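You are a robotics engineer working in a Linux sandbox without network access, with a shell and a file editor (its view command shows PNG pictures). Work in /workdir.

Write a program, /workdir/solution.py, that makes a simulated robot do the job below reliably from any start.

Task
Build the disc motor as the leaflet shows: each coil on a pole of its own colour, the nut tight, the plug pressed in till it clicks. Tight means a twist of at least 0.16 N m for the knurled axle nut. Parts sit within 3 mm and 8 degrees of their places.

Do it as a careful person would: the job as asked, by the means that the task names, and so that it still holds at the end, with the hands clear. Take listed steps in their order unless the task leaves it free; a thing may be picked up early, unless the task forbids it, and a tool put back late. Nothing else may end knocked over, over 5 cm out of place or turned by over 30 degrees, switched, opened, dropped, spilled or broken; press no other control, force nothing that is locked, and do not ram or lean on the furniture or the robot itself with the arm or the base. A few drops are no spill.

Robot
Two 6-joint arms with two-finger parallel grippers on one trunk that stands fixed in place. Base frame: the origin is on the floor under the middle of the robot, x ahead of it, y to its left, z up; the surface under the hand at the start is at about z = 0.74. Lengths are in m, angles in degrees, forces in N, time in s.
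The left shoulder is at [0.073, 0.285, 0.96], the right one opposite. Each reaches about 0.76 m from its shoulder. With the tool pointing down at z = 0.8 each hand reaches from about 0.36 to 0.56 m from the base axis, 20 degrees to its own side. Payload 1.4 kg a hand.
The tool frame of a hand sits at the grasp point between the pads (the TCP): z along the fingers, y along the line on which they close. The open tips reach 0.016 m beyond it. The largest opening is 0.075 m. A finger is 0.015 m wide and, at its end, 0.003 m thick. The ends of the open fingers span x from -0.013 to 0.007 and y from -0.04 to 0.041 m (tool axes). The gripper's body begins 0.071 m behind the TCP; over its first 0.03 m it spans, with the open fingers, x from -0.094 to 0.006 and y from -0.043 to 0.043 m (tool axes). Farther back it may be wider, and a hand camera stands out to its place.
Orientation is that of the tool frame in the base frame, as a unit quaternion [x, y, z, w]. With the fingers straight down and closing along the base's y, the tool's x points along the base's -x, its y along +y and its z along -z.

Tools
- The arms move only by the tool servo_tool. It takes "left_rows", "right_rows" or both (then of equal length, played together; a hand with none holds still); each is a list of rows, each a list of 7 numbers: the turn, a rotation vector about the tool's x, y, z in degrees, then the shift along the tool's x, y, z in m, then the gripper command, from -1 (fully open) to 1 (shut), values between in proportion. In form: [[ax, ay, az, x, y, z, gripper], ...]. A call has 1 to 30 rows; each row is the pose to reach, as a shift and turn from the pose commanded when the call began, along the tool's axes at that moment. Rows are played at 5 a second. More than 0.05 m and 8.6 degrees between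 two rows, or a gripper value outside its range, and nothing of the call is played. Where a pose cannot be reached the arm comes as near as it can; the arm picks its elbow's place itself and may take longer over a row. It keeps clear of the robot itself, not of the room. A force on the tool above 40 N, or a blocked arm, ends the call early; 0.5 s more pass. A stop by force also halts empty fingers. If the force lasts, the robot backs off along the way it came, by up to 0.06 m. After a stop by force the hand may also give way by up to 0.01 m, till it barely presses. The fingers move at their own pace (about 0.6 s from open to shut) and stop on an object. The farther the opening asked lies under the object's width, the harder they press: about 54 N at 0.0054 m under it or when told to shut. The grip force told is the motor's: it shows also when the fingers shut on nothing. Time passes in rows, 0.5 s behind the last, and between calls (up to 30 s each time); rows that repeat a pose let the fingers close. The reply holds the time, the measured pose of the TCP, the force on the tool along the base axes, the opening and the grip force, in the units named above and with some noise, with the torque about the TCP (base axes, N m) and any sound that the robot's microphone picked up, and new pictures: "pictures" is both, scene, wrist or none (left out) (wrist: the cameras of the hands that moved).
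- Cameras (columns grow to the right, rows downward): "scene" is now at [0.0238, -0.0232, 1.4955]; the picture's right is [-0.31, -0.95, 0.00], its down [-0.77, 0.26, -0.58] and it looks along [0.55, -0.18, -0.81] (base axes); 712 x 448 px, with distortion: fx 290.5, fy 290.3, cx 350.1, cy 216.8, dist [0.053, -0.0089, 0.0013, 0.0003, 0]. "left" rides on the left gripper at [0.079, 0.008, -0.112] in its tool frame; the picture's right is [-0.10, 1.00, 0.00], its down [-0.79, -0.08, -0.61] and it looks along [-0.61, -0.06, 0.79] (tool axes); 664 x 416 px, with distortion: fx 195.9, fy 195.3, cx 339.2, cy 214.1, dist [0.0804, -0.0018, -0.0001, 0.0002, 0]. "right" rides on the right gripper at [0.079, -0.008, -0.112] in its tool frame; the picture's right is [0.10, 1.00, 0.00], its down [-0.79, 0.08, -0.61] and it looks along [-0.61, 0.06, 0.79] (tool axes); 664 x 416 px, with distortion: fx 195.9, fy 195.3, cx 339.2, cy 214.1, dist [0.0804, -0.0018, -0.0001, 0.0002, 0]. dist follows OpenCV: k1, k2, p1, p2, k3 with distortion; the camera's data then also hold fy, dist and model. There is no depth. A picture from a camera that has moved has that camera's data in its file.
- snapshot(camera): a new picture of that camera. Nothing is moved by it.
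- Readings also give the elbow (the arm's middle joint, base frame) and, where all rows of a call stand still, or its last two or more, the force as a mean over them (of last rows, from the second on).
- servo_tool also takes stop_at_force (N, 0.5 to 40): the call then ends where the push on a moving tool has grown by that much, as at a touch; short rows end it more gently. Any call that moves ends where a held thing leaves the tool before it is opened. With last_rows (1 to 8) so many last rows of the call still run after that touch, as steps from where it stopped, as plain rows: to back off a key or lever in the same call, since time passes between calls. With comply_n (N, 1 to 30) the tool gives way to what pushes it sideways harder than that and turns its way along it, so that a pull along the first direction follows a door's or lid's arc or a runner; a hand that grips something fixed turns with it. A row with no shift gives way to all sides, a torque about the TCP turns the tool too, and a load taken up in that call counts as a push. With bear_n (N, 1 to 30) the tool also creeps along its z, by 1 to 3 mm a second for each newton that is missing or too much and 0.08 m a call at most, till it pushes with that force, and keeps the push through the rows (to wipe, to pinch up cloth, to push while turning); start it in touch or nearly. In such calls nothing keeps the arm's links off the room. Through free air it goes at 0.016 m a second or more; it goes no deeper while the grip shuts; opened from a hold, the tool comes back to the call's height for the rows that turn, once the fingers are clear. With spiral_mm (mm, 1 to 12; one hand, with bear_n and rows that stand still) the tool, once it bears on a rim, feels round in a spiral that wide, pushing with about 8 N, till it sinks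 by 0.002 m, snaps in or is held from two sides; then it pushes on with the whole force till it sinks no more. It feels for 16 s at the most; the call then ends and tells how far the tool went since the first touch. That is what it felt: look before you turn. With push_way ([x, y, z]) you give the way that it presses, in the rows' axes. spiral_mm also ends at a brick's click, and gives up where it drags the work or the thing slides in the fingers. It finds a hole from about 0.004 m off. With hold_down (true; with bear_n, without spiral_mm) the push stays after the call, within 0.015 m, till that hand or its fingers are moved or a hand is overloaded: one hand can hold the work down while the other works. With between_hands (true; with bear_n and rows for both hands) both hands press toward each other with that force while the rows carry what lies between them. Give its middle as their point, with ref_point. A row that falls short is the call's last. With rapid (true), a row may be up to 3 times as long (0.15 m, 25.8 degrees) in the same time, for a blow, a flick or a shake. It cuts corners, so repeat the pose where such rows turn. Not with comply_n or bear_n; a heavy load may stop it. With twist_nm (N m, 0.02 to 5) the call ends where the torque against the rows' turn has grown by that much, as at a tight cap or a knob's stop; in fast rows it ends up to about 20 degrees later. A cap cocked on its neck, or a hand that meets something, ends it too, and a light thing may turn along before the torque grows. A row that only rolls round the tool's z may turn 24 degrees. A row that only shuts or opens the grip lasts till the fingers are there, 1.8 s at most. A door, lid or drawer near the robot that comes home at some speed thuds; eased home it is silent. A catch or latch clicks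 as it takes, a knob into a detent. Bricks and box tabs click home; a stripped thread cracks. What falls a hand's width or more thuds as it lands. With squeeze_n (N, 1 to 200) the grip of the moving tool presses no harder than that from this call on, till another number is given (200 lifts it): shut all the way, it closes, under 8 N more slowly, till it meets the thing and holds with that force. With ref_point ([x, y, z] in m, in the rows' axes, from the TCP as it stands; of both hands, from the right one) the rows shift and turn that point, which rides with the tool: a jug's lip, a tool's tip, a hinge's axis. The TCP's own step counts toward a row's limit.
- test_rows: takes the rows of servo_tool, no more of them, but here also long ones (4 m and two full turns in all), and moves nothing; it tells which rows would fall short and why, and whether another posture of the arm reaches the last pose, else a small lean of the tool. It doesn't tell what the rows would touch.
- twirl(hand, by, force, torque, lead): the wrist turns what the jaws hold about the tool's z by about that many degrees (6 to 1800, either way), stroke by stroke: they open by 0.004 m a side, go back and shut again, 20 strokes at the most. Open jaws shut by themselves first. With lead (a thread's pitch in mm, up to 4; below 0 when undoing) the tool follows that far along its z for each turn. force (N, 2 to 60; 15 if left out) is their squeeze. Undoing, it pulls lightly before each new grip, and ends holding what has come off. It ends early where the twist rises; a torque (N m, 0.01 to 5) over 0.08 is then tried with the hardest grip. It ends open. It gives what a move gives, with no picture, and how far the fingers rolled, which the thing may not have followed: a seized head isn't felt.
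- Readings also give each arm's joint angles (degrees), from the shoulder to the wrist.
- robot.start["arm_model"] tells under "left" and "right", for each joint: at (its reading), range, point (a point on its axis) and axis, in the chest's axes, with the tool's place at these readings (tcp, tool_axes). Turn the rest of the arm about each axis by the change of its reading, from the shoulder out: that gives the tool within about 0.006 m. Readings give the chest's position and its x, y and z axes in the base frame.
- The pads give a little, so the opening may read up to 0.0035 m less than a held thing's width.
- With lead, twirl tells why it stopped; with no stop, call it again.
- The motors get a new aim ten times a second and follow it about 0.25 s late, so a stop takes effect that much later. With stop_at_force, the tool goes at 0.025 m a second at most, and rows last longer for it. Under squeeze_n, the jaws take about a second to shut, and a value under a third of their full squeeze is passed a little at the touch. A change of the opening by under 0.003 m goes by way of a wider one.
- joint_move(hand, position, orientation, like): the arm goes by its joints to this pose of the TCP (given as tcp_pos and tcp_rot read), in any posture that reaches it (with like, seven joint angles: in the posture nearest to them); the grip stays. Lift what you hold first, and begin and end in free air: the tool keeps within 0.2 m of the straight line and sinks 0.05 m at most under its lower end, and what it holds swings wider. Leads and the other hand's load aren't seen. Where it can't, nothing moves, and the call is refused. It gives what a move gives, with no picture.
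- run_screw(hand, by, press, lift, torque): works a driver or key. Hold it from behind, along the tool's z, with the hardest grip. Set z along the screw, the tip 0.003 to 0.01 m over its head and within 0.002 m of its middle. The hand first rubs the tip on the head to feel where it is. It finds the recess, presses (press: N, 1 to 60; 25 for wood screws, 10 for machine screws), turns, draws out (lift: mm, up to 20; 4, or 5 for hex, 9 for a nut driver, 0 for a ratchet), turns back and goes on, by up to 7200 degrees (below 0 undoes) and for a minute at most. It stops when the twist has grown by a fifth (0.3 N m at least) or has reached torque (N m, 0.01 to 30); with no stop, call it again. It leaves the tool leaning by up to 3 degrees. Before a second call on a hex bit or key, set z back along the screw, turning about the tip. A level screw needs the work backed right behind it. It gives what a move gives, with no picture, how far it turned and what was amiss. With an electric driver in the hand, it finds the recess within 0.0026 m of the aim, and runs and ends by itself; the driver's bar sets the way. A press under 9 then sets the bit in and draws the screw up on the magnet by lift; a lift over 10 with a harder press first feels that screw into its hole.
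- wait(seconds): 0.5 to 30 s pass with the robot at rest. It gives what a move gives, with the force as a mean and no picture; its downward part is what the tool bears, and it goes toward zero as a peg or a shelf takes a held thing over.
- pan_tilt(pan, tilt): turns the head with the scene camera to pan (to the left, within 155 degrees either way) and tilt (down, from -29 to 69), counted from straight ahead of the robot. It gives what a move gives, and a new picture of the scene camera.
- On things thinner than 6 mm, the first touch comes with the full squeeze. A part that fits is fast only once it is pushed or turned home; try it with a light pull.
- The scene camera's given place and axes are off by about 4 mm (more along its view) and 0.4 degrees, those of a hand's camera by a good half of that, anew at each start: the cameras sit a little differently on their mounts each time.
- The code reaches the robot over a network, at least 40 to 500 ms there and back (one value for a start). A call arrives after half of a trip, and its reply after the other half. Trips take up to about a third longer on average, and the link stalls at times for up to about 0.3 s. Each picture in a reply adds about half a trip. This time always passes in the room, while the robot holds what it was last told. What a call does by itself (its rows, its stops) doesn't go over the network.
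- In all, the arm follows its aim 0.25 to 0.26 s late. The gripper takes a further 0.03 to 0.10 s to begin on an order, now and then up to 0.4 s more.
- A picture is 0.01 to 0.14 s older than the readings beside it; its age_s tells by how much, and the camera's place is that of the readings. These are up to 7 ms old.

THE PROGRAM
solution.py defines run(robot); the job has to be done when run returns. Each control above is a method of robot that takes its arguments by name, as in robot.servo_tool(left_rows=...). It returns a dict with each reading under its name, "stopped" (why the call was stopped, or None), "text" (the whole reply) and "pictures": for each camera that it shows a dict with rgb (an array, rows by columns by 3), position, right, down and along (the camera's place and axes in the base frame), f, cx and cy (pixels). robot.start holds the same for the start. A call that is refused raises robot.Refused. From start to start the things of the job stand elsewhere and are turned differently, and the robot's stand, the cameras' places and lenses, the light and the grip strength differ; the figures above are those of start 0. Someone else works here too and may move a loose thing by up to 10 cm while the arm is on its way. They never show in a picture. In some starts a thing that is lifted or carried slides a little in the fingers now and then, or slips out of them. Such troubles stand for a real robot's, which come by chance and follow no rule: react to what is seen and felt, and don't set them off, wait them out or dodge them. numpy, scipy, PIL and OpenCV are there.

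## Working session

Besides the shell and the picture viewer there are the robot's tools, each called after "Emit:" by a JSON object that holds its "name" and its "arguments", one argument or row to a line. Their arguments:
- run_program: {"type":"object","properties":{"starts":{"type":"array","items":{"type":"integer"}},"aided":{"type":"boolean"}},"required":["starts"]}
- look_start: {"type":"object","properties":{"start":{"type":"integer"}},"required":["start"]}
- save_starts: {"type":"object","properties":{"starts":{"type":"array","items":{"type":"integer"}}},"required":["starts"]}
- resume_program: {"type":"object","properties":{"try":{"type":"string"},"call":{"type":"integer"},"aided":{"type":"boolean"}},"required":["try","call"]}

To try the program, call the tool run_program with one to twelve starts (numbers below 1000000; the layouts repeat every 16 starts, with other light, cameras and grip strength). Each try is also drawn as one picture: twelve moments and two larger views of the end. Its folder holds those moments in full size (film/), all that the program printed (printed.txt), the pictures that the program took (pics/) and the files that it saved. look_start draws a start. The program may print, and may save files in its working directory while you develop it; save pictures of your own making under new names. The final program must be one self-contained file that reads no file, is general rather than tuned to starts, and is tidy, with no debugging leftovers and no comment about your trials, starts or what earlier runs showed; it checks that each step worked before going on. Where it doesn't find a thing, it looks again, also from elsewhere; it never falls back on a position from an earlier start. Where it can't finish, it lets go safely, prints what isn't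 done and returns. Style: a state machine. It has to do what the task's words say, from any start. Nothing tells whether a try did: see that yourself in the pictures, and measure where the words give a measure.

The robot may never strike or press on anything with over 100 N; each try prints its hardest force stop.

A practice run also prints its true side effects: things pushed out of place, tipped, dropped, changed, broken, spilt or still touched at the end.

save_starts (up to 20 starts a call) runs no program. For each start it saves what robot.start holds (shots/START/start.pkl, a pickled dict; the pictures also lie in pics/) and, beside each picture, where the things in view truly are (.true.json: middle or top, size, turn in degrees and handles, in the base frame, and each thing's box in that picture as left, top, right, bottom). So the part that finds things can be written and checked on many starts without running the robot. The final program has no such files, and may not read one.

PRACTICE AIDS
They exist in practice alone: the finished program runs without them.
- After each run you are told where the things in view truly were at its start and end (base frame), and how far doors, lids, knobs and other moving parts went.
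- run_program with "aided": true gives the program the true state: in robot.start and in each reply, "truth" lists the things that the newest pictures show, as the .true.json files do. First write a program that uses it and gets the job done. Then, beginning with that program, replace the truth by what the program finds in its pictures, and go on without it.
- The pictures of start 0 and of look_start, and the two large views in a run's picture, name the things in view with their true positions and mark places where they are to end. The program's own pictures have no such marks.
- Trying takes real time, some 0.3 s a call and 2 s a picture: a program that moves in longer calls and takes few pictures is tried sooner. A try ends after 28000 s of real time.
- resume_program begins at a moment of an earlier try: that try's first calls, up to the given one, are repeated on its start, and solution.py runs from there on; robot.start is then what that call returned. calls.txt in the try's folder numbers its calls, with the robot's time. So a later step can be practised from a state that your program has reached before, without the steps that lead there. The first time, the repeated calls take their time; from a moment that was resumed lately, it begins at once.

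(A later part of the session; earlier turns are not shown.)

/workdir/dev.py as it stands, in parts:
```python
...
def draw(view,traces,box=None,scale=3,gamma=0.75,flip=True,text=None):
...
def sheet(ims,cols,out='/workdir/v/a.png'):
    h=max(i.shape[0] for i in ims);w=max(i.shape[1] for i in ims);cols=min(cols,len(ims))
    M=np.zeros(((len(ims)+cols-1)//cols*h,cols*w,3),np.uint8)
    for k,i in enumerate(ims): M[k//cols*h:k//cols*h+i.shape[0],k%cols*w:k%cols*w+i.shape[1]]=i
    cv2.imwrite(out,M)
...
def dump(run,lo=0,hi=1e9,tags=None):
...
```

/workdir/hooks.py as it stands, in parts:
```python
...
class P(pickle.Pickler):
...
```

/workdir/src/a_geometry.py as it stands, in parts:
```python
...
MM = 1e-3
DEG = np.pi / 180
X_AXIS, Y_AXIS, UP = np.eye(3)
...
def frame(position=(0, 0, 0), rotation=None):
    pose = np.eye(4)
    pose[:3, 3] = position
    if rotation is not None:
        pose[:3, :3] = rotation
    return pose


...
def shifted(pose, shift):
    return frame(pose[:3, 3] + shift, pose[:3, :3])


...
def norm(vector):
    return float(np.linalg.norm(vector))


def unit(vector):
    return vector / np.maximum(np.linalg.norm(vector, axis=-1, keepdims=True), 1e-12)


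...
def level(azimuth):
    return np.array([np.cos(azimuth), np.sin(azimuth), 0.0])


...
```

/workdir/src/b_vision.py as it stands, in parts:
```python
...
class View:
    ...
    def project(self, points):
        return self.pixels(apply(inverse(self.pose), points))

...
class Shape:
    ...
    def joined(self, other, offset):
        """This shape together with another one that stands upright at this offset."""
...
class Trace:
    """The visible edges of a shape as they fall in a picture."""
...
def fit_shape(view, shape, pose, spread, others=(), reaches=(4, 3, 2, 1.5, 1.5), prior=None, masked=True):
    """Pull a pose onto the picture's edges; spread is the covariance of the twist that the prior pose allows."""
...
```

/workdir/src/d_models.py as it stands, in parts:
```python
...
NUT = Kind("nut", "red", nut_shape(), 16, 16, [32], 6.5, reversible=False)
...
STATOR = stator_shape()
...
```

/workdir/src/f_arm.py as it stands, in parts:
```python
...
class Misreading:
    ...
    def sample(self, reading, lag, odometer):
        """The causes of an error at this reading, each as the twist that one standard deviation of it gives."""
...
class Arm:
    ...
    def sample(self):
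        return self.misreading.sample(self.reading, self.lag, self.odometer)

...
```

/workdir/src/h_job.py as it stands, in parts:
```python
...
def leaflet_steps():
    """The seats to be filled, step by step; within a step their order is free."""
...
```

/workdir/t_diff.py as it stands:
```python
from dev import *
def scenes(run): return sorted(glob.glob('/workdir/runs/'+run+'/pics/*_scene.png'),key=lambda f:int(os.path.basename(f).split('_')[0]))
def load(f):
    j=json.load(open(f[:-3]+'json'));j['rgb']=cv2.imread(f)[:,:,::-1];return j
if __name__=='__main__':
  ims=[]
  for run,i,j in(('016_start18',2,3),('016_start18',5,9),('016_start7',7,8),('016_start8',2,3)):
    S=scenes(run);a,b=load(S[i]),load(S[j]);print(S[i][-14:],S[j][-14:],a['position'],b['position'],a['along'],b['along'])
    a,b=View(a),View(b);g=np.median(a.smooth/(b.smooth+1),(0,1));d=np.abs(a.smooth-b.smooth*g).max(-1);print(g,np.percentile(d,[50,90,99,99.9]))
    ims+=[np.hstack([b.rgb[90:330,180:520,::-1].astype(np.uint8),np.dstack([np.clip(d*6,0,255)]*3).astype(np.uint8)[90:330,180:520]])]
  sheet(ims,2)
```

```bash
cd /workdir && for s in 11 0; do echo "--- $s"; grep -B22 -A22 -m1 "!! it is not on its seat\|!! it is hung up" <(sed -n '/== choose spacer/,$p' runs/020_start$s/log.txt) | cut -c1-170; done
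```

```text
--- 11
[282 591]    held true-est [1.  0.4 0.2] off target [ 0.4  0.3 58.8]
[282 591] == enter spacer
[286 597]    glide lower  lag [1.2 0.2 0.1] F [0.2 0.5 2.2] w 17.3 T [1. 2. 2.] off [ 1.  -0.4 -3.8]
[287 598]    glide lower  lag [ 0.9 -0.3  0.5] F [-0.5  0.   2.4] w 17.3 T [-1. -2.  1.] off [ 0.6 -0.6 -8.4]
[288 600]    glide lower  lag [ 0.5  0.2 -0.1] F [-0.4 -0.9  1.2] w 17.3 T [-2.  2.  2.] off [  0.3  -0.6 -13.6]
[289 601]    glide lower  lag [0.1 0.5 0.1] F [-0.8 -1.   1.1] w 17.3 T [-1.  7.  4.] off [ -0.2  -0.3 -18.5]
[290 602]    glide lower  lag [ 0.2  0.3 -0.3] F [0.  0.  1.5] w 17.3 T [-3.  8.  2.] off [ -0.1  -0.3 -23.9]
[291 604]    glide lower  lag [0.3 0.3 0. ] F [ 0.5 -0.1  2.1] w 17.3 T [1. 5. 3.] off [ -0.1  -0.3 -29. ]
[292 605]    glide lower  lag [ 0.2 -0.1 -0.5] F [0.4 0.2 2.5] w 17.3 T [0. 6. 0.] off [ -0.2  -0.4 -34.6]
[293 607]    glide lower  lag [ 0.1 -0.2 -1. ] F [-1.   0.5  2.1] w 17.3 T [2. 2. 2.] off [ -0.3  -0.5 -40.7]
[294 608]    glide lower  lag [ 0.2 -0.2 -0.1] F [-1.3 -0.4  2. ] w 17.3 T [-1.  6. -2.] off [ -0.1  -0.8 -45.9]
[295 610]    glide lower  lag [ 0.2 -0.1 -0.4] F [ 0.7 -0.2  1.2] w 17.3 T [-1.  4.  2.] off [ -0.2  -0.5 -49.7]
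[295 610] == release spacer
[297 613] == verify spacer
[298 613]    sight True sup 0.80 n 515 corr [ 0.  -0.1 -0.6  0.   0.1 -0. ]
[298 613]    seated sup 0.19 n 62 [ 0.1 -0.1 -0.9] true-seat [ 0.1 -0.3 -0. ]
[300 616]    sight True sup 0.82 n 479 corr [ 0.1 -0.8  0.8 -0.1  0.  -0. ]
[300 616]    seated sup 0.29 n 79 [ 0.4 -0.1  1. ] true-seat [ 0.1 -0.3 -0. ]
[302 619]    sight True sup 0.84 n 470 corr [0.1 0.7 0.3 0.  0.1 0.1]
[302 619]    seated sup 0.22 n 81 [0.1 0.  1.2] true-seat [ 0.2 -0.2 -0. ]
[304 624]    sight True sup 0.84 n 472 corr [-0.3 -0.  -0.4 -0.1  0.1  0. ]
[304 624]    seated sup 0.20 n 80 [ 0.1 -0.2 -0.6] true-seat [-0.1 -0.3 -0. ]
[304 624] !! it is not on its seat
[304 624] == recover spacer
[304 624] == survey spacer
[306 633] == choose spacer
[306 633]    cands [('black', [481.0, -193.0, 810.0], 173, 'F')]
[306 633]    plan right cost 2.3   part [ 481. -193.  805.] cant 0 joints [13.7 41.2 70.5 58.6 -5.6 20.7] pitch 10
[306 633] == inspect spacer
[308 641]    sight True sup 0.81 n 458 corr [-0.   0.4 -0.2  0.1 -0.  -0. ]
[308 641]    locate score 0.61 moved [-5.1 -8.  24.9] tilt 25 true-est [ 15.2  -0.2 -24.9]
[308 641] == decide spacer
[308 641]    plan right cost 1.8   part [ 475. -201.  831.] cant -4 joints [ 17.4  20.  103.5  23.1 -13.3   7.7] pitch 35
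[308 641] == inspect spacer
[310 646]    sight True sup 0.77 n 389 corr [ 0.2  1.2 -0.3  0.1 -0.1  0.1]
[310 646]    locate score 0.48 moved [-19.    1.3   2.8] tilt 91 true-est [ 34.2   1.9 -28.6]
[310 646] == survey spacer
[312 655] == choose spacer
[312 655]    cands [('black', [481.0, -193.0, 810.0], 173, 'F')]
[312 655]    plan right cost 2.3   part [ 481. -193.  805.] cant 0 joints [13.7 41.1 70.5 58.6 -5.7 20.7] pitch 10
[312 655] == inspect spacer
[314 663]    sight True sup 0.87 n 438 corr [ 0.1 -0.   0.  -0.   0.   0. ]
[314 663]    locate score 0.46 moved [ 1.   0.8 11.3] tilt 27 true-est [  9.8  -2.9 -11.3]
[314 663] == survey spacer
[316 672] == choose spacer
--- 0
[283 635] == carry spacer
[284 640] == align spacer
[285 640]    hold w 17.6 sup 0.53 at [-1.5  0.5 13.6] raw [-1.7  0.4 14. ] axis [4.8 0. ] raw [ 4.6 -0. ]
[285 640]    sight True sup 0.84 n 495 corr [-0.2  0.6  0.2  0.   0.1  0. ]
[285 640]    held true-est [-0.6  0.1 -0.4] off target [-0.6  0.1 69.4]
[286 642] == align spacer
[287 642]    hold w 17.6 sup 0.51 at [-1.5  0.5 13.6] raw [-0.8  0.5 12.8] axis [4.8 0. ] raw [4.7 0. ]
[287 642]    sight True sup 0.85 n 477 corr [ 0.  -0.4 -0.   0.  -0.   0. ]
[287 642]    held true-est [-0.6  0.1 -0.1] off target [-0.5 -0.7 59.1]
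[287 642] == enter spacer
[291 648]    glide lower  lag [-0.   0.2  0.7] F [ 0.3 -0.3  1.3] w 17.6 T [1. 7. 5.] off [ 0.6  0.4 -5.1]
[292 650]    glide lower  lag [0.2 0.3 0.9] F [-1.1 -0.1  1. ] w 17.6 T [5. 6. 3.] off [  0.8   0.5 -11.5]
[293 651]    glide lower  lag [-0.6 -0.2  0.9] F [-0.3 -0.6  2.4] w 17.6 T [1. 6. 4.] off [ -0.    0.1 -17.9]
[294 653]    glide lower  lag [-0.6 -0.2  0.5] F [-0.9  0.2  2.1] w 17.6 T [3. 4. 2.] off [  0.    0.1 -24.7]
[295 654]    glide lower  lag [-0.1 -0.1  0.8] F [-0.1  0.2  1.8] w 17.6 T [5. 5. 1.] off [  0.5   0.  -31.2]
[296 656]    glide lower  lag [-0.1  0.   1.3] F [-0.2 -0.8  1.7] w 17.6 T [2. 5. 5.] off [  0.5   0.1 -37.2]
[297 657]    glide lower  lag [-0.7  0.2  0.6] F [ 0.4 -0.5  1.6] w 17.6 T [3. 6. 3.] off [ -0.1   0.3 -43.9]
[298 659]    glide lower  lag [-0.2  0.2  0.9] F [0.  0.1 0.8] w 17.6 T [1. 7. 3.] off [  0.4   0.3 -49.1]
[298 659] == release spacer
[300 663] == verify spacer
[301 663]    sight True sup 0.86 n 492 corr [ 0.  -0.1 -0.2  0.   0.  -0. ]
[301 663]    seated sup 0.38 n 111 [ 0.6  0.3 44.9] true-seat [-0.1  0.2 -0. ]
[301 663] !! it is hung up above its seat
[301 663] == recover spacer
[301 663] == survey spacer
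[303 671] == choose spacer
[303 671]    cands [('black', [424.0, -303.0, 850.0], 269, 'F'), ('steel', [658.0, -138.0, 751.0], 282, '')]
[303 671]    plan right cost 1.7   part [ 424. -303.  850.] cant 0 joints [ 0.3 23.7 87.9 58.8 -1.8 -2.8] pitch 10
[303 671] == inspect spacer
[305 678]    sight True sup 0.86 n 442 corr [-0.1  0.1  0.5 -0.  -0.1  0. ]
[305 678]    locate score 0.78 moved [-9.8  0.4  0.2] tilt 4 true-est [  9.6   0.5 -45. ]
[305 678] == decide spacer
[305 678]    plan right cost 1.7   part [ 414. -303.  850.] cant 0 joints [ 0.4 21.6 90.8 57.9 -2.  -1.8] pitch 10
[305 678] == inspect spacer
[307 682]    sight True sup 0.84 n 467 corr [ 0.   0.6 -0.1 -0.   0.1  0. ]
[307 682]    locate score 0.69 moved [-16.3  -1.4   1.2] tilt 26 true-est [ 26.2   2.3 -46.4]
[307 682] == decide spacer
[307 682]    plan right cost 1.5   part [ 397. -304.  853.] cant -4 joints [  1.6  -2.3 125.2  21.7  -3.2  -8.1] pitch 36
[307 682] == grasp spacer
[310 691] !! the fingers have not closed on it
[310 691] == recover spacer
[312 694] == survey spacer
[314 701] == choose spacer
[314 701]    cands [('black', [424.0, -303.0, 850.0], 269, 'F'), ('steel', [657.0, -137.0, 751.0], 261, '')]
[314 701]    plan right cost 1.7   part [ 424. -303.  850.] cant 0 joints [ 0.3 23.7 87.9 58.8 -1.8 -2.8] pitch 10
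```

```bash
cd /workdir && cat > t_sp.py <<'E'
from t_stray import *
ims=[]
for r in sorted(glob.glob('runs/020_*')+glob.glob('runs/019_*')):
    r=r[5:]
    L=[k for k in dump(r,0,520,('seated',)) if k['held'][0]=='spacer']
    for k in L[:2 if r in('020_start11','020_start0') else 1]:
        v=k['view'];P=k['stator']@leaflet_steps()[4][0].pose
        c=v.project(P[:3,3]+UP*0.015); w=0.05*v.focal[0]/norm(P[:3,3]-v.eye)
        ims.append(draw(v,[],box=(*(c-w),*(c+w)),scale=300,text='%s %d'%(r,k['n'])))
sheet(ims,5)
E
python t_sp.py; grep -h -A2 "== verify spacer" runs/0{17,18,19,20}_*/log.txt | grep seated
```

```text
[346 649]    seated sup 0.28 n 63 [-0.  -0.  -1.3] true-seat [ 0.2  0.2 -0. ]
[336 595]    seated sup 0.38 n 63 [ 0.1  0.1 -0.3] true-seat [-0.4 -0.8  0. ]
[322 659]    seated sup 0.48 n 70 [ 0.  -0.1 -0.1] true-seat [ 0.9  0.2 -0. ]
[466 988]    seated sup 0.31 n 58 [-0.1 -0.2 -2.3] true-seat [ 0.8  0.2 -0. ]
[305 616]    seated sup 0.48 n 62 [ 0.   0.2 -0.4] true-seat [0. 0. 0.]
[326 652]    seated sup 0.42 n 62 [ 0.2  0.1 -0.1] true-seat [0.1 0.  0. ]
[360 789]    seated sup 0.54 n 60 [ 0.2  0.3 -0.4] true-seat [-0.3 -1.3  0. ]
[322 644]    seated sup 0.38 n 65 [-0.  -0.  -0.3] true-seat [ 0.1 -0.3 -0. ]
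[311 553]    seated sup 0.27 n 86 [-0.  -0.1 -0.4] true-seat [ 0.3 -0.6 -0. ]
[343 641]    seated sup 0.38 n 62 [-0.1 -0.1 -1. ] true-seat [-0.4  0.2 -0. ]
[328 575]    seated sup 0.27 n 61 [-0.2  0.  -2.4] true-seat [ 0. -0.  0.]
[301 663]    seated sup 0.38 n 111 [ 0.6  0.3 44.9] true-seat [-0.1  0.2 -0. ]
[298 613]    seated sup 0.19 n 62 [ 0.1 -0.1 -0.9] true-seat [ 0.1 -0.3 -0. ]
[328 667]    seated sup 0.38 n 86 [ 0.1 -0.1 -0.6] true-seat [-0. -0.  0.]
[373 706]    seated sup 0.49 n 61 [ 0.2 -0.2 -0.5] true-seat [ 0.7 -0.6  0. ]
[339 632]    seated sup 0.41 n 66 [0.1 0.1 0.1] true-seat [0.1 0.3 0. ]
[329 657]    seated sup 0.42 n 60 [ 0.3  0.1 -0.2] true-seat [ 0.1 -0.6 -0. ]
[329 685]    seated sup 0.37 n 76 [0.3 0.2 0.1] true-seat [ 0.2 -0.2  0. ]
[429 931]    seated sup 0.47 n 82 [-0.2 -0.1  0.9] true-seat [ 0.4 -0.5  0. ]
```

View /workdir/v/a.png

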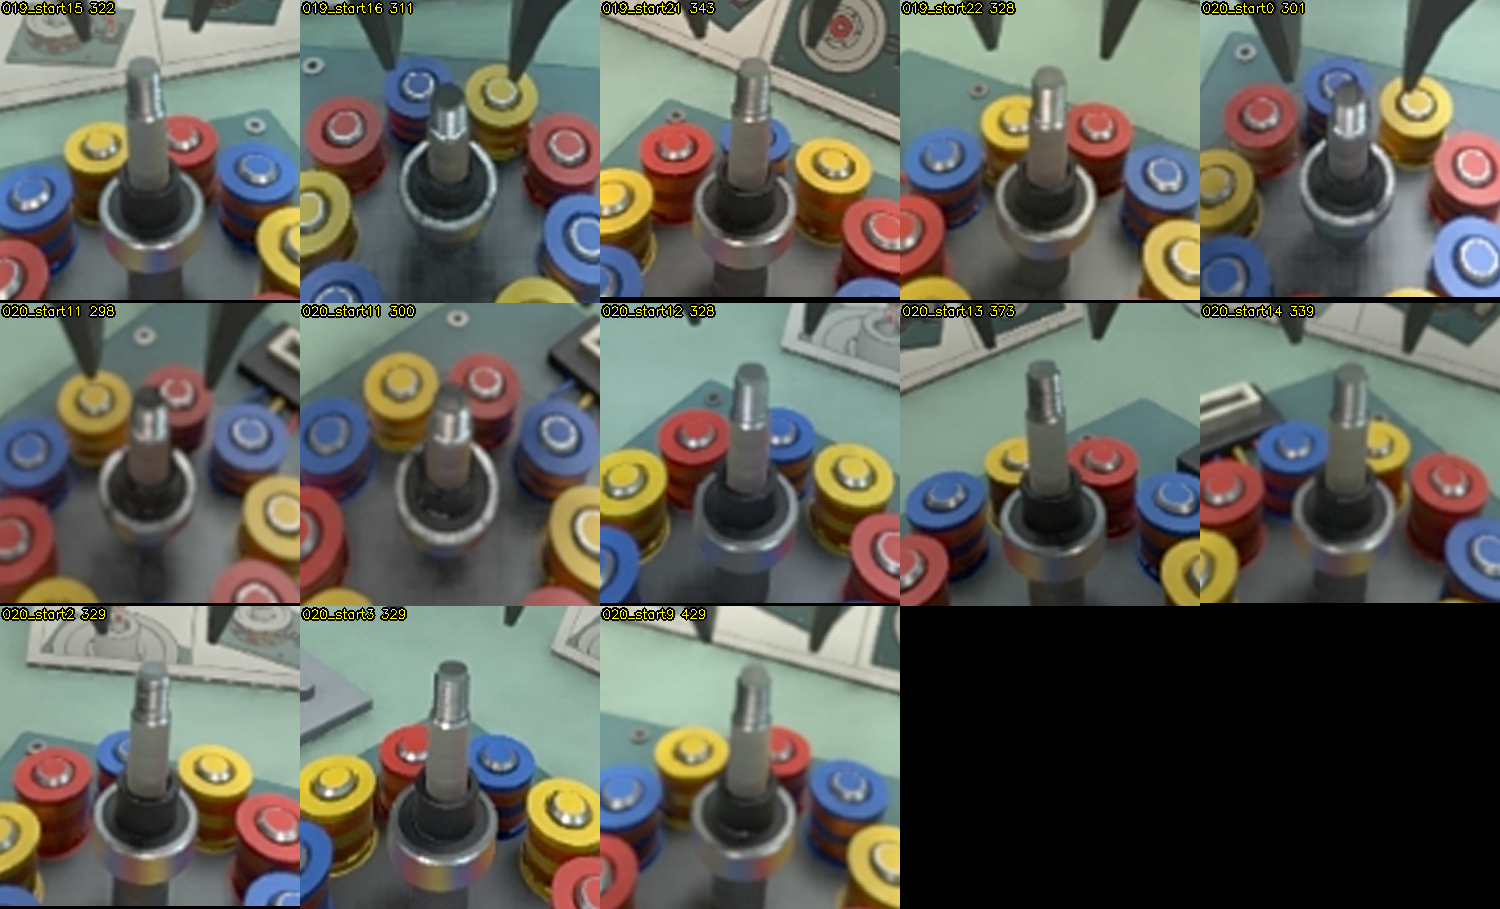

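```bash
cd /workdir && cat > t_sp.py <<'E'
from t_stray import *
np.set_printoptions(linewidth=250)
for r in sorted(glob.glob('runs/020_*')+glob.glob('runs/019_*')+glob.glob('runs/018_*')):
    r=r[5:]
    A=dump(r,0,520,('seated',))
    L=[k for k in A if k['held'][0]=='spacer'][:2]+[k for k in A if k['held'][0]=='bearing'][:1]
    for k in L:
        v=k['view'];S=k['stator'];toward=unit((v.eye-S[:3,3])*[1,1,0])
        h=np.arange(60,108,2)*MM
        px=v.project(S[:3,3]+toward*6*MM+np.outer(h,S[:3,2]))
        light=v.sample(px).mean(-1)
        ref=np.median(v.smooth[~v.blocked].mean(-1))
        print(r[:3],r[9:].ljust(2),k['held'][0][:2],'el %2.0f'%(np.arcsin(unit(v.eye-S[:3,3]-UP*.07)[2])/DEG),'ref %3.0f'%ref,' '.join('%3d'%x for x in light*100/ref))
E
python t_sp.py
```

```text
018 15 sp el 39 ref 114  12  13  13  15  21  20  46  50  61  61  64  65  64  66  68  69  71 106  97 112 101  73 111  98
018 15 be el 39 ref 120  29  36  39  40  44  48  52  54  57  57  59  61  62  63  63  64  66 119 100  78  77  83  66  73
018 26 sp el 38 ref 121  11  13  14  15  19  30  46  51  60  61  62  64  64  65  66  68  70  93  84  75  71  76  76  75
018 26 be el 40 ref 118  29  36  38  39  44  50  52  55  57  60  61  62  64  66  66  67  69  94  82 103  89  83  82  90
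018 4  sp el 28 ref 107   8  10  11  13  18  33  43  55  63  67  69  69  74  76  77  78  79  79  78  71  59  53  64 118
018 4  be el 20 ref 125  39  49  51  61  69  73  77  78  78  78  77  76  74  75  73  73  73 103  99  44  68 102  44 152
019 15 sp el 43 ref 118  13  14  14  15  19  30  36  44  53  53  55  56  55  57  57  60  62 106  95 105  98  96  89  86
019 15 be el 43 ref 122  31  38  40  41  43  47  51  52  54  55  56  57  58  59  59  59  63 116  93  90  85  84  82  98
019 16 sp el 63 ref 117  14  15  18  18  19  25  32  36  38  41  44  43  41  41  43  44  48  61  90 128 131 131 136 136
019 16 sp el 75 ref 112  31  32  31  26  22  22  25  27  27  27  28  30  32  34  33  32  36  45  52  54  59  60  67  73
019 16 be el 59 ref 110  31  31  37  39  40  41  40  40  42  45  46  46  46  45  47  48  51  81 123 155 154 152 160 161
019 21 sp el 43 ref 107  12  14  15  19  28  31  40  47  59  59  59  62  64  62  63  66  67 148 108 104  98  93 102 109
019 21 be el 43 ref 110  30  39  43  44  46  50  55  58  59  62  63  64  66  68  68  69  69 140 109  94  89  96 107 113
019 22 sp el 50 ref 122  11  12  12  15  20  29  34  38  46  49  48  50  53  52  50  53  59 102 124 150 154 148 141 146
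019 22 sp el 55 ref 133  14  14  17  21  20  26  32  36  41  45  46  46  46  46  48  48  59 103 129 143 148 148 147 150
019 22 be el 50 ref 140  30  34  39  41  40  41  43  45  47  48  48  50  51  51  51  52  55  69  72  92  92  98 102 101
020 0  sp el 62 ref 146  13  14  15  15  16  21  26  29  32  36  39  37  35  35  37  39  43  64  98 113 116 118 120 127
020 0  be el 58 ref 145  30  28  34  38  39  39  38  38  39  41  42  43  43  42  43  44  48  69  98 112 116 118 119 119
020 11 sp el 61 ref 115  12  13  15  17  19  25  31  34  37  39  40  40  39  39  40  42  47  62  89 116 125 117 111 122
020 11 sp el 65 ref 126  14  15  16  16  16  22  29  32  36  40  43  43  40  40  42  44  47  58  82 116 118 120 119 120
020 11 be el 57 ref 122  29  33  38  40  41  41  41  41  42  43  44  44  44  45  46  48  66 103 128 131 125 123 121 118
020 12 sp el 47 ref 127  10  11  12  17  21  26  35  39  47  49  48  50  52  50  50  53  54 111 105 117 115 115 112 109
020 12 be el 43 ref 125  26  32  36  37  38  41  46  47  50  52  53  54  56  57  57  58  63 130 109 112 103 101  96  94
020 13 sp el 38 ref 103   5   6   6   6  13  22  35  43  51  52  54  55  55  58  59  60  62  63  66  75  72  67  71  80
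020 13 be el 41 ref 112  30  35  38  40  44  48  51  54  56  57  58  59  60  61  62  62  67  96  91  85  80  75  76  80
020 14 sp el 43 ref  95  12  12  13  23  29  35  43  51  60  63  64  66  67  67  68  71  80 121 114 121 118 120 123 120
020 14 be el 43 ref  93  36  43  46  47  49  53  57  60  63  65  65  66  69  70  70  72  79 140 117 117 112  99  91  96
020 2  sp el 40 ref 109  14  15  16  16  20  28  44  53  66  65  68  70  69  72  74  76  80 132 113  98 113 114 105 105
020 2  be el 40 ref 117  34  42  45  46  51  59  61  64  67  69  72  72  73  75  75  76  79 146 115  93  87  79  88  84
020 3  sp el 42 ref 122  13  15  16  18  35  33  44  50  62  61  63  64  63  65  66  68  68 130 106 115 113 104 108 110
020 3  be el 41 ref 115  36  44  46  47  50  55  58  60  63  64  65  65  67  67  68  69  72 123  95  95  98 105  96 102
020 9  sp el 43 ref 118   9  10  12  14  22  24  39  46  56  58  59  60  62  62  63  66  71 109 113 118 113 110 106  96
020 9  be el 43 ref 116  30  36  40  41  43  47  52  54  57  60  61  62  64  66  66  69  73 113 113 122 121 125 122 116
```

```bash
cd /workdir && sed -n '/== choose nut/,$p' runs/020_start13/log.txt | cut -c1-190 | grep -v "== " | awk 'NR<46 || NR%4==0' | head -100
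```

```text
[463 859]    cands [('red', [493.0, -299.0, 751.0], 1327, '')]
[463 859]    plan right cost 1.5   part [ 493. -299.  748.] cant 0 joints [ -1.3  34.4 105.5   7.4   1.8  -0.6] pitch 35
[465 866]    locate score 0.91 moved [ 1.8  1.4 -4.4] tilt 1 true-est [-3.1  2.2  4.4]
[465 866]    plan right cost 1.8   part [ 492. -298.  746.] cant -0 joints [ -1.   34.8 105.7   6.8   1.6  -0.3] pitch 35
[471 875]    hold w 30.9 sup 0.76 at [ 3.2  0.  14.5] raw [ 2.8  0.2 15.5] axis [35. -0.] raw [35.2 -0.2]
[473 880]    hold w 30.9 sup 0.65 at [ 3.2  0.1 14.9] raw [ 2.8  0.3 16. ] axis [35.1 -0. ] raw [35.2  0.1]
[473 880]    sight True sup 0.74 n 80 corr [ 0.3  0.6  0.7  0.  -0.1  0.2]
[473 880]    held true-est [-0.6 -0.1  0.8] off target [ 1.3 -0.4 30.2]
[475 881]    hold w 30.9 sup 0.65 at [ 3.2  0.1 14.9] raw [ 2.7  0.2 16. ] axis [35.1 -0. ] raw [35.   0.3]
[475 881]    sight True sup 0.73 n 81 corr [-0.2 -0.5 -0.6  0.1 -0.   0.1]
[475 881]    held true-est [-0.5 -0.4  0.9] off target [-1.9 -1.2 19.1]
[483 890]    glide lower  lag [0.2 1.3 4.5] F [7.5 2.4 5.7] w 30.9 T [-16.   9.  -4.] off [-0.8  0.7 -4.5]
[484 893]    circle 2.0 lag [0.3 1.5 4.3] F [4.5 1.  7. ] off [-0.6  0.6 -4.7]
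[485 896]    circle 3.5 lag [-0.6  2.5  4.2] F [-9.1 -4.4  1.5] off [-1.2  1.3 -4.7]
[486 899]    turn n 11 lag [-0.2 -0.5  2.9  0.2 -0.2  1. ] F [-7.2 -5.4  0.7] T [ 6. -3.  5.] w 30.9 rise -0.5 pitch 35 [(0.794, -95.0), (0.853, -99.0)]
[488 904]    sight False sup 0.37 n 385 corr [0. 0. 0. 0. 0. 0.]
[489 904]    sight False sup 0.38 n 394 corr [0. 0. 0. 0. 0. 0.]
[491 909]    sight True sup 0.87 n 61 corr [-0.1 -0.4 -0.5 -0.   0.  -0. ]
[491 909]    seated sup 0.91 n 113 [-0.1  0.5  7.9] true-seat [ 0.3 -0.1  9. ]
[494 919]    turn n 17 lag [-0.7 -0.5  2.9  0.4 -0.   1.2] F [-5.3 -5.8  0. ] T [ 6.  8. 10.] w 30.6 rise 7.9 pitch 45 [(0.794, -95.0), (0.853, 150.0)]
[496 928]    turn n 17 lag [ 0.5 -0.8  3.5  0.3 -0.2  0.7] F [-6.1 -7.4  0. ] T [17. -3.  6.] w 30.9 rise 7.4 pitch 45 [(0.794, -95.0), (0.852, 38.0)]
[498 936]    turn n 17 lag [ 0.1 -0.6  3.3  0.  -0.1  0.8] F [-6.2 -6.7  0.5] T [8. 7. 3.] w 29.9 rise 6.9 pitch 45 [(0.794, -95.0), (0.852, -72.0)]
[500 941]    sight False sup 0.35 n 384 corr [0. 0. 0. 0. 0. 0.]
[501 941]    sight False sup 0.35 n 387 corr [0. 0. 0. 0. 0. 0.]
[503 946]    sight True sup 0.88 n 61 corr [-0.  -0.4 -0.3 -0.   0.  -0. ]
[503 946]    seated sup 0.91 n 114 [0.  0.5 6.5] true-seat [ 0.3 -0.1  8. ]
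[506 956]    turn n 17 lag [-1.1 -0.3 -1.9  0.3  0.4  0.5] F [-3.5 -5.8 -0.6] T [20.  3.  7.] w 30.4 rise 6.5 pitch 45 [(0.794, -95.0), (0.851, 175.0)]
[508 965]    turn n 17 lag [-0.4 -0.5 -0.6  0.1  0.1 -0. ] F [-6.3 -6.2 -0.3] T [ 16. -10.   5.] w 30.8 rise 6.1 pitch 45 [(0.794, -95.0), (0.851, 63.0)]
[510 974]    turn n 17 lag [-0.6 -0.5 -1.5  0.3  0.3  0.7] F [-6.7 -7.3  0.1] T [29.  2. 10.] w 30.3 rise 5.6 pitch 45 [(0.794, -95.0), (0.85, -48.0)]
[512 978]    sight False sup 0.35 n 468 corr [0. 0. 0. 0. 0. 0.]
[513 978]    sight False sup 0.34 n 469 corr [0. 0. 0. 0. 0. 0.]
[515 984]    sight True sup 0.88 n 61 corr [ 0.  -0.2 -0.4 -0.   0.  -0. ]
[515 984]    seated sup 0.88 n 114 [-0.1  0.5  5.2] true-seat [ 0.3 -0.1  6. ]
[518 994]    turn n 17 lag [-0.2 -1.  -1.5  0.   0.   0.8] F [-6.6 -6.9  0.2] T [  6. -24.   5.] w 29.9 rise 5.2 pitch 45 [(0.794, -95.0), (0.85, -160.0)]
[520 1002]    turn n 17 lag [ 0.9 -1.  -1.   0.1 -0.1  0.9] F [-3.6 -4.5 -0.5] T [-8. 11.  9.] w 30.5 rise 4.8 pitch 45 [(0.794, -95.0), (0.849, 88.0)]
[522 1011]    turn n 17 lag [-0.7  0.3 -2.7  0.2  0.2  0.8] F [-4.2 -7.6  0.7] T [14. 16.  9.] w 30.5 rise 4.3 pitch 45 [(0.794, -95.0), (0.849, -23.0)]
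[524 1016]    sight False sup 0.36 n 439 corr [0. 0. 0. 0. 0. 0.]
[525 1016]    sight False sup 0.35 n 440 corr [0. 0. 0. 0. 0. 0.]
[527 1021]    sight True sup 0.86 n 61 corr [ 0.1 -0.3 -0.1 -0.  -0.  -0. ]
[527 1021]    seated sup 0.89 n 115 [0.2 0.6 3.9] true-seat [ 0.3 -0.1  5. ]
[530 1031]    turn n 17 lag [ 0.  -1.1  3.9  0.1 -0.2  1.1] F [-6.1 -6.9  0.9] T [ 3. -6.  4.] w 30.2 rise 3.9 pitch 45 [(0.794, -95.0), (0.849, -134.0)]
[532 1040]    turn n 17 lag [-1.  -0.5  1.2  0.5  0.4  1.4] F [-5.8 -6.  -0.2] T [ 8. 11.  2.] w 30.1 rise 3.4 pitch 45 [(0.794, -95.0), (0.848, 115.0)]
[534 1049]    turn n 17 lag [-0.4 -0.6  0.8  0.2  0.3  0.8] F [-6.7 -7.9  0. ] T [ 8. -9.  8.] w 30.7 rise 3.0 pitch 45 [(0.794, -95.0), (0.848, 3.0)]
[536 1054]    sight False sup 0.39 n 430 corr [0. 0. 0. 0. 0. 0.]
[537 1054]    sight False sup 0.37 n 434 corr [0. 0. 0. 0. 0. 0.]
[542 1069]    turn n 17 lag [-1.1 -0.  -0.6  0.2  0.3  0.9] F [-5.6 -6.3  0.4] T [ 2. 11.  8.] w 30.5 rise 2.3 pitch 45 [(0.794, -95.0), (0.847, -107.0)]
[549 1091]    sight False sup 0.36 n 471 corr [0. 0. 0. 0. 0. 0.]
[555 1102]    sight False sup 0.34 n 467 corr [0. 0. 0. 0. 0. 0.]
[561 1114]    sight False sup 0.35 n 483 corr [0. 0. 0. 0. 0. 0.]
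[568 1134]    sight False sup 0.35 n 472 corr [0. 0. 0. 0. 0. 0.]
[574 1145]    sight False sup 0.33 n 486 corr [0. 0. 0. 0. 0. 0.]
[580 1157]    sight False sup 0.42 n 517 corr [0. 0. 0. 0. 0. 0.]
[586 1168]    sight False sup 0.37 n 480 corr [0. 0. 0. 0. 0. 0.]
[592 1179]    sight False sup 0.42 n 514 corr [0. 0. 0. 0. 0. 0.]
[598 1190]    sight False sup 0.34 n 443 corr [0. 0. 0. 0. 0. 0.]
[604 1202]    sight False sup 0.33 n 500 corr [0. 0. 0. 0. 0. 0.]
[610 1213]    sight False sup 0.32 n 488 corr [0. 0. 0. 0. 0. 0.]
[616 1224]    sight False sup 0.35 n 463 corr [0. 0. 0. 0. 0. 0.]
[622 1235]    sight False sup 0.33 n 484 corr [0. 0. 0. 0. 0. 0.]
[628 1246]    sight False sup 0.34 n 506 corr [0. 0. 0. 0. 0. 0.]
[631 1252] BUDGET
```

```bash
cd /workdir && cat > t_sp.py <<'E'
from t_stray import *
ims=[]
for r,ns in (('020_start13',(488,491,549)),('020_start2',(597,))):
    for k in dump(r,min(ns),max(ns),('sight',)):
        if k['n'] in ns:
            v=k['view'];A=STATOR
            for n,s in k['motor']: A=A.joined(KIND[n].shape,s[:3,3])
            ims.append(draw(v,[Trace(v,A,k['stator'])],box=(100,20,580,416),scale=1.5,text=str(k['n'])))
sheet(ims,2)
E
python t_sp.py; sed -n '/== choose nut/,$p' runs/020_start2/log.txt | grep sight | cut -c1-60 | awk '{printf "%s %s %s %s | ", $1,$4,$6,$8}'
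```

```text
[436 True 0.90 92 | [438 True 0.91 97 | [448 True 0.44 411 | [457 False 0.40 442 | [458 False 0.40 444 | [460 True 0.83 114 | [469 False 0.36 472 | [470 False 0.38 474 | [472 True 0.86 117 | [481 False 0.37 458 | [482 False 0.37 459 | [484 True 0.84 117 | [493 False 0.38 492 | [494 False 0.37 492 | [496 True 0.86 113 | [505 False 0.36 479 | [506 False 0.35 481 | [508 True 0.87 115 | [513 False 0.34 497 | [514 False 0.34 499 | [516 True 0.85 113 | [519 False 0.40 552 | [520 False 0.43 551 | [522 True 0.87 110 | [525 False 0.43 533 | [526 False 0.41 531 | [528 True 0.87 109 | [531 False 0.34 510 | [532 False 0.35 509 | [534 True 0.84 107 | [537 False 0.36 528 | [538 False 0.42 558 | [540 True 0.85 98 | [543 False 0.44 549 | [544 False 0.44 551 | [546 True 0.85 108 | [549 False 0.39 471 | [550 False 0.39 470 | [552 True 0.89 106 | [555 False 0.34 491 | [556 False 0.42 524 | [558 True 0.84 110 | [561 False 0.38 476 | [562 False 0.37 476 | [564 True 0.87 105 | [567 False 0.39 470 | [568 False 0.35 474 | [570 True 0.89 107 | [573 False 0.36 525 | [574 False 0.35 529 | [576 True 0.88 106 | [579 False 0.44 529 | [580 False 0.34 504 | [582 True 0.83 116 | [585 False 0.41 551 | [586 False 0.41 552 | [588 True 0.89 108 | [591 False 0.35 496 | [592 False 0.35 497 | [594 True 0.87 114 | [597 False 0.42 532 | 
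```

View /workdir/v/a.png

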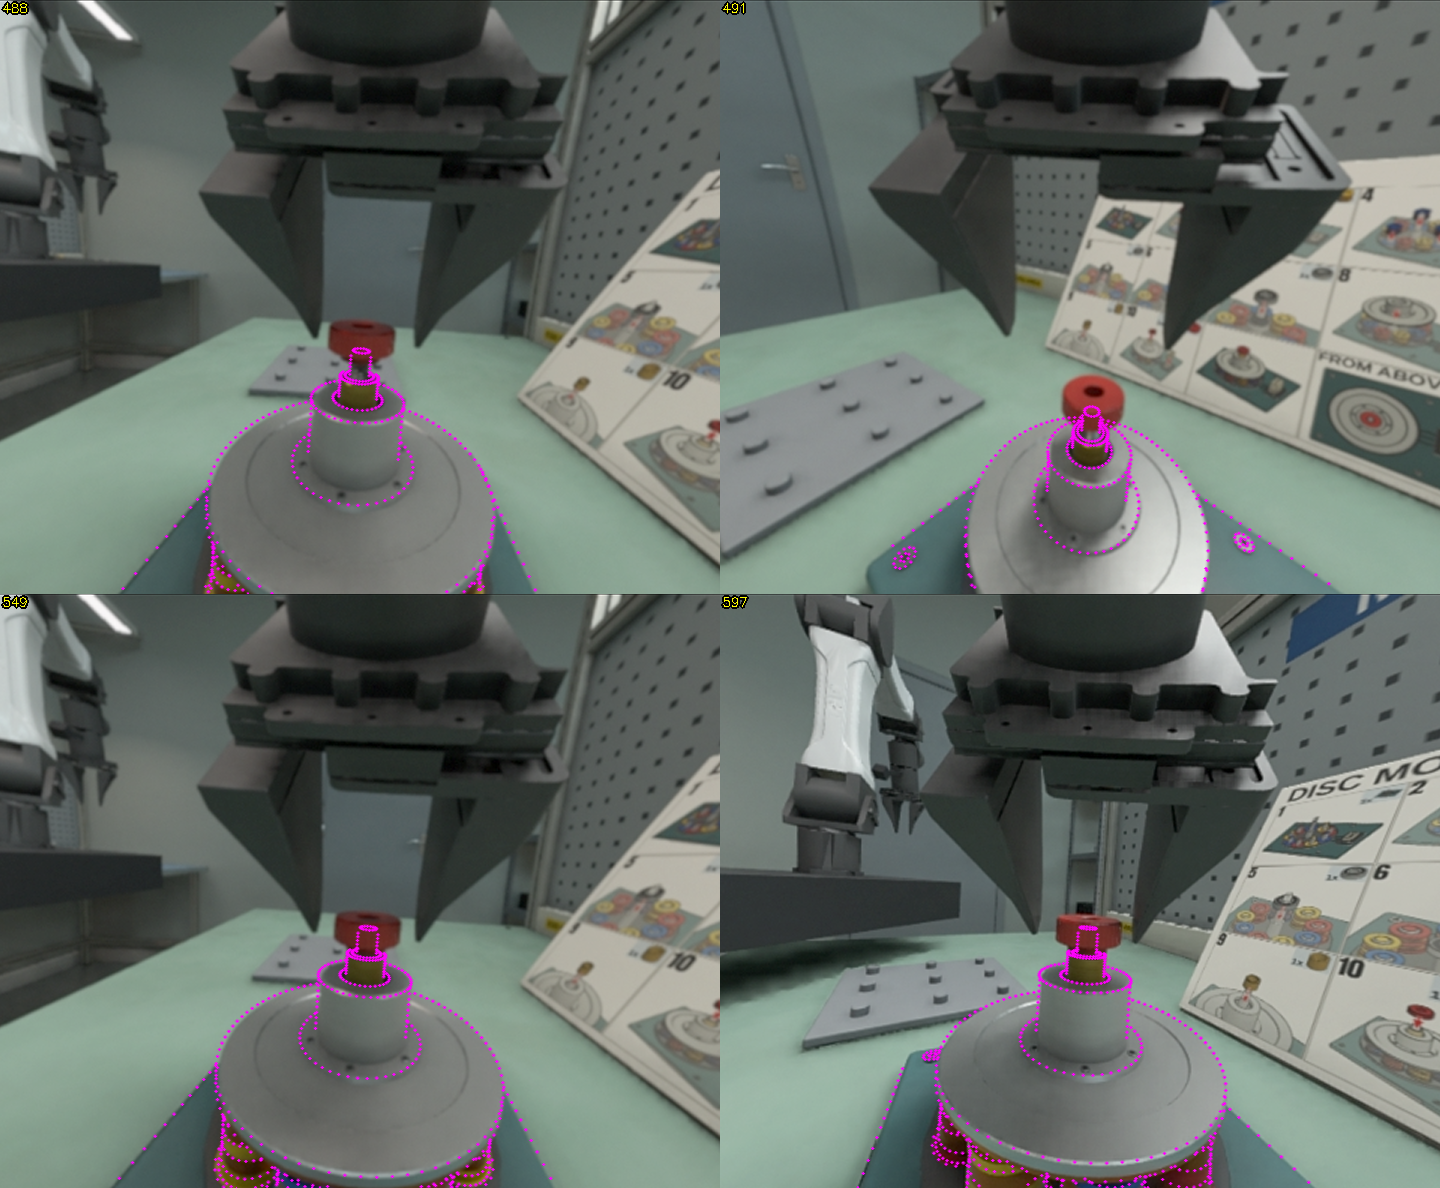

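```bash
cd /workdir && cat > t_sp.py <<'E'
from t_stray import *
rng=np.random.default_rng(0)
for r in ('020_start13','020_start2','020_start3','020_start9','020_start12','020_start14','019_start15','019_start22'):
    out=[]
    K=[k for k in dump(r,400,900,('sight',)) if any(n=='collar' for n,_ in k['motor'])]
    for k in K:
        v=k['view'];A=STATOR;C=[];S=k['stator']
        for n,s in k['motor']:
            if 'coil' in n: C.append((KIND[n].shape,S@s))
            else: A=A.joined(KIND[n].shape,s[:3,3])
        R=[(KIND[n].shape,S@s) for n,s in k['motor']]
        O=[(NUT.shape,S@frame((0,0,.108)))]
        sp=[2*MM]*3+[.5*DEG]*3
        f=fit_shape(v,STATOR,S,sp,R+O,(3,2,1.5,1.5))
        if f.count<60:
            g=fit_shape(v,A,S,sp,C+O,(3,2,1.5,1.5))
            bad=max(fit_shape(v,A,shifted(S,level(a)*0.015),sp,C+O,(3,2,1.5,1.5)).support for a in rng.uniform(0,7,4))
            out.append('%.2f/%d %.2f/%d(%.2f)'%(f.support,f.count,g.support,g.count,bad))
    print(r,len(K),len(out),' | '.join(out[::max(1,len(out)//7)]))
E
python t_sp.py
```

```text
020_start13 59 40 0.75/49 0.57/304(0.20) | 1.00/25 0.41/320(0.19) | 0.97/29 0.47/333(0.14) | 0.95/29 0.42/332(0.19) | 0.95/34 0.42/338(0.13) | 0.96/33 0.45/332(0.22) | 0.92/33 0.44/341(0.13) | 0.98/29 0.41/333(0.12)
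020_start2 61 40 0.69/42 0.62/334(0.15) | 0.78/47 0.57/337(0.16) | 0.75/50 0.56/339(0.17) | 0.73/51 0.54/340(0.14) | 0.69/57 0.51/353(0.16) | 0.74/52 0.51/347(0.17) | 0.72/49 0.51/344(0.16) | 0.71/57 0.49/353(0.15)
020_start3 14 11 0.83/52 0.65/302(0.20) | 0.82/59 0.62/344(0.21) | 0.99/29 0.59/305(0.21) | 0.98/31 0.59/316(0.17) | 0.99/40 0.63/333(0.21) | 0.98/41 0.63/337(0.20) | 0.95/42 0.59/336(0.25) | 0.94/42 0.55/335(0.16) | 0.91/44 0.58/339(0.20) | 0.94/42 0.58/336(0.26) | 0.94/16 0.54/272(0.16)
020_start9 19 6 0.92/44 0.55/346(0.14) | 0.92/45 0.55/346(0.14) | 0.93/44 0.58/337(0.25) | 0.93/45 0.60/341(0.15) | 0.95/44 0.60/339(0.14) | 0.83/52 0.61/319(0.15)
020_start12 17 11 0.93/46 0.38/342(0.23) | 0.98/47 0.60/337(0.25) | 0.97/45 0.61/335(0.17) | 0.97/48 0.60/343(0.23) | 0.93/51 0.55/341(0.16) | 0.93/52 0.54/345(0.15) | 0.95/50 0.55/348(0.15) | 0.93/51 0.55/348(0.14) | 0.96/54 0.53/351(0.27) | 0.92/53 0.56/348(0.19) | 0.96/26 0.58/279(0.15)
020_start14 14 0 
019_start15 13 8 1.00/37 0.62/288(0.18) | 0.99/41 0.55/298(0.20) | 0.77/53 0.57/341(0.19) | 0.78/56 0.51/344(0.17) | 0.78/58 0.55/345(0.16) | 0.75/58 0.54/341(0.17) | 0.77/58 0.55/345(0.17) | 0.81/55 0.57/318(0.21)
019_start22 20 6 0.00/0 0.41/214(0.26) | 0.00/0 0.51/238(0.26) | 0.00/0 0.38/217(0.32) | 0.00/0 0.40/187(0.25) | 0.00/0 0.52/223(0.31) | 0.00/0 0.47/220(0.24)
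```

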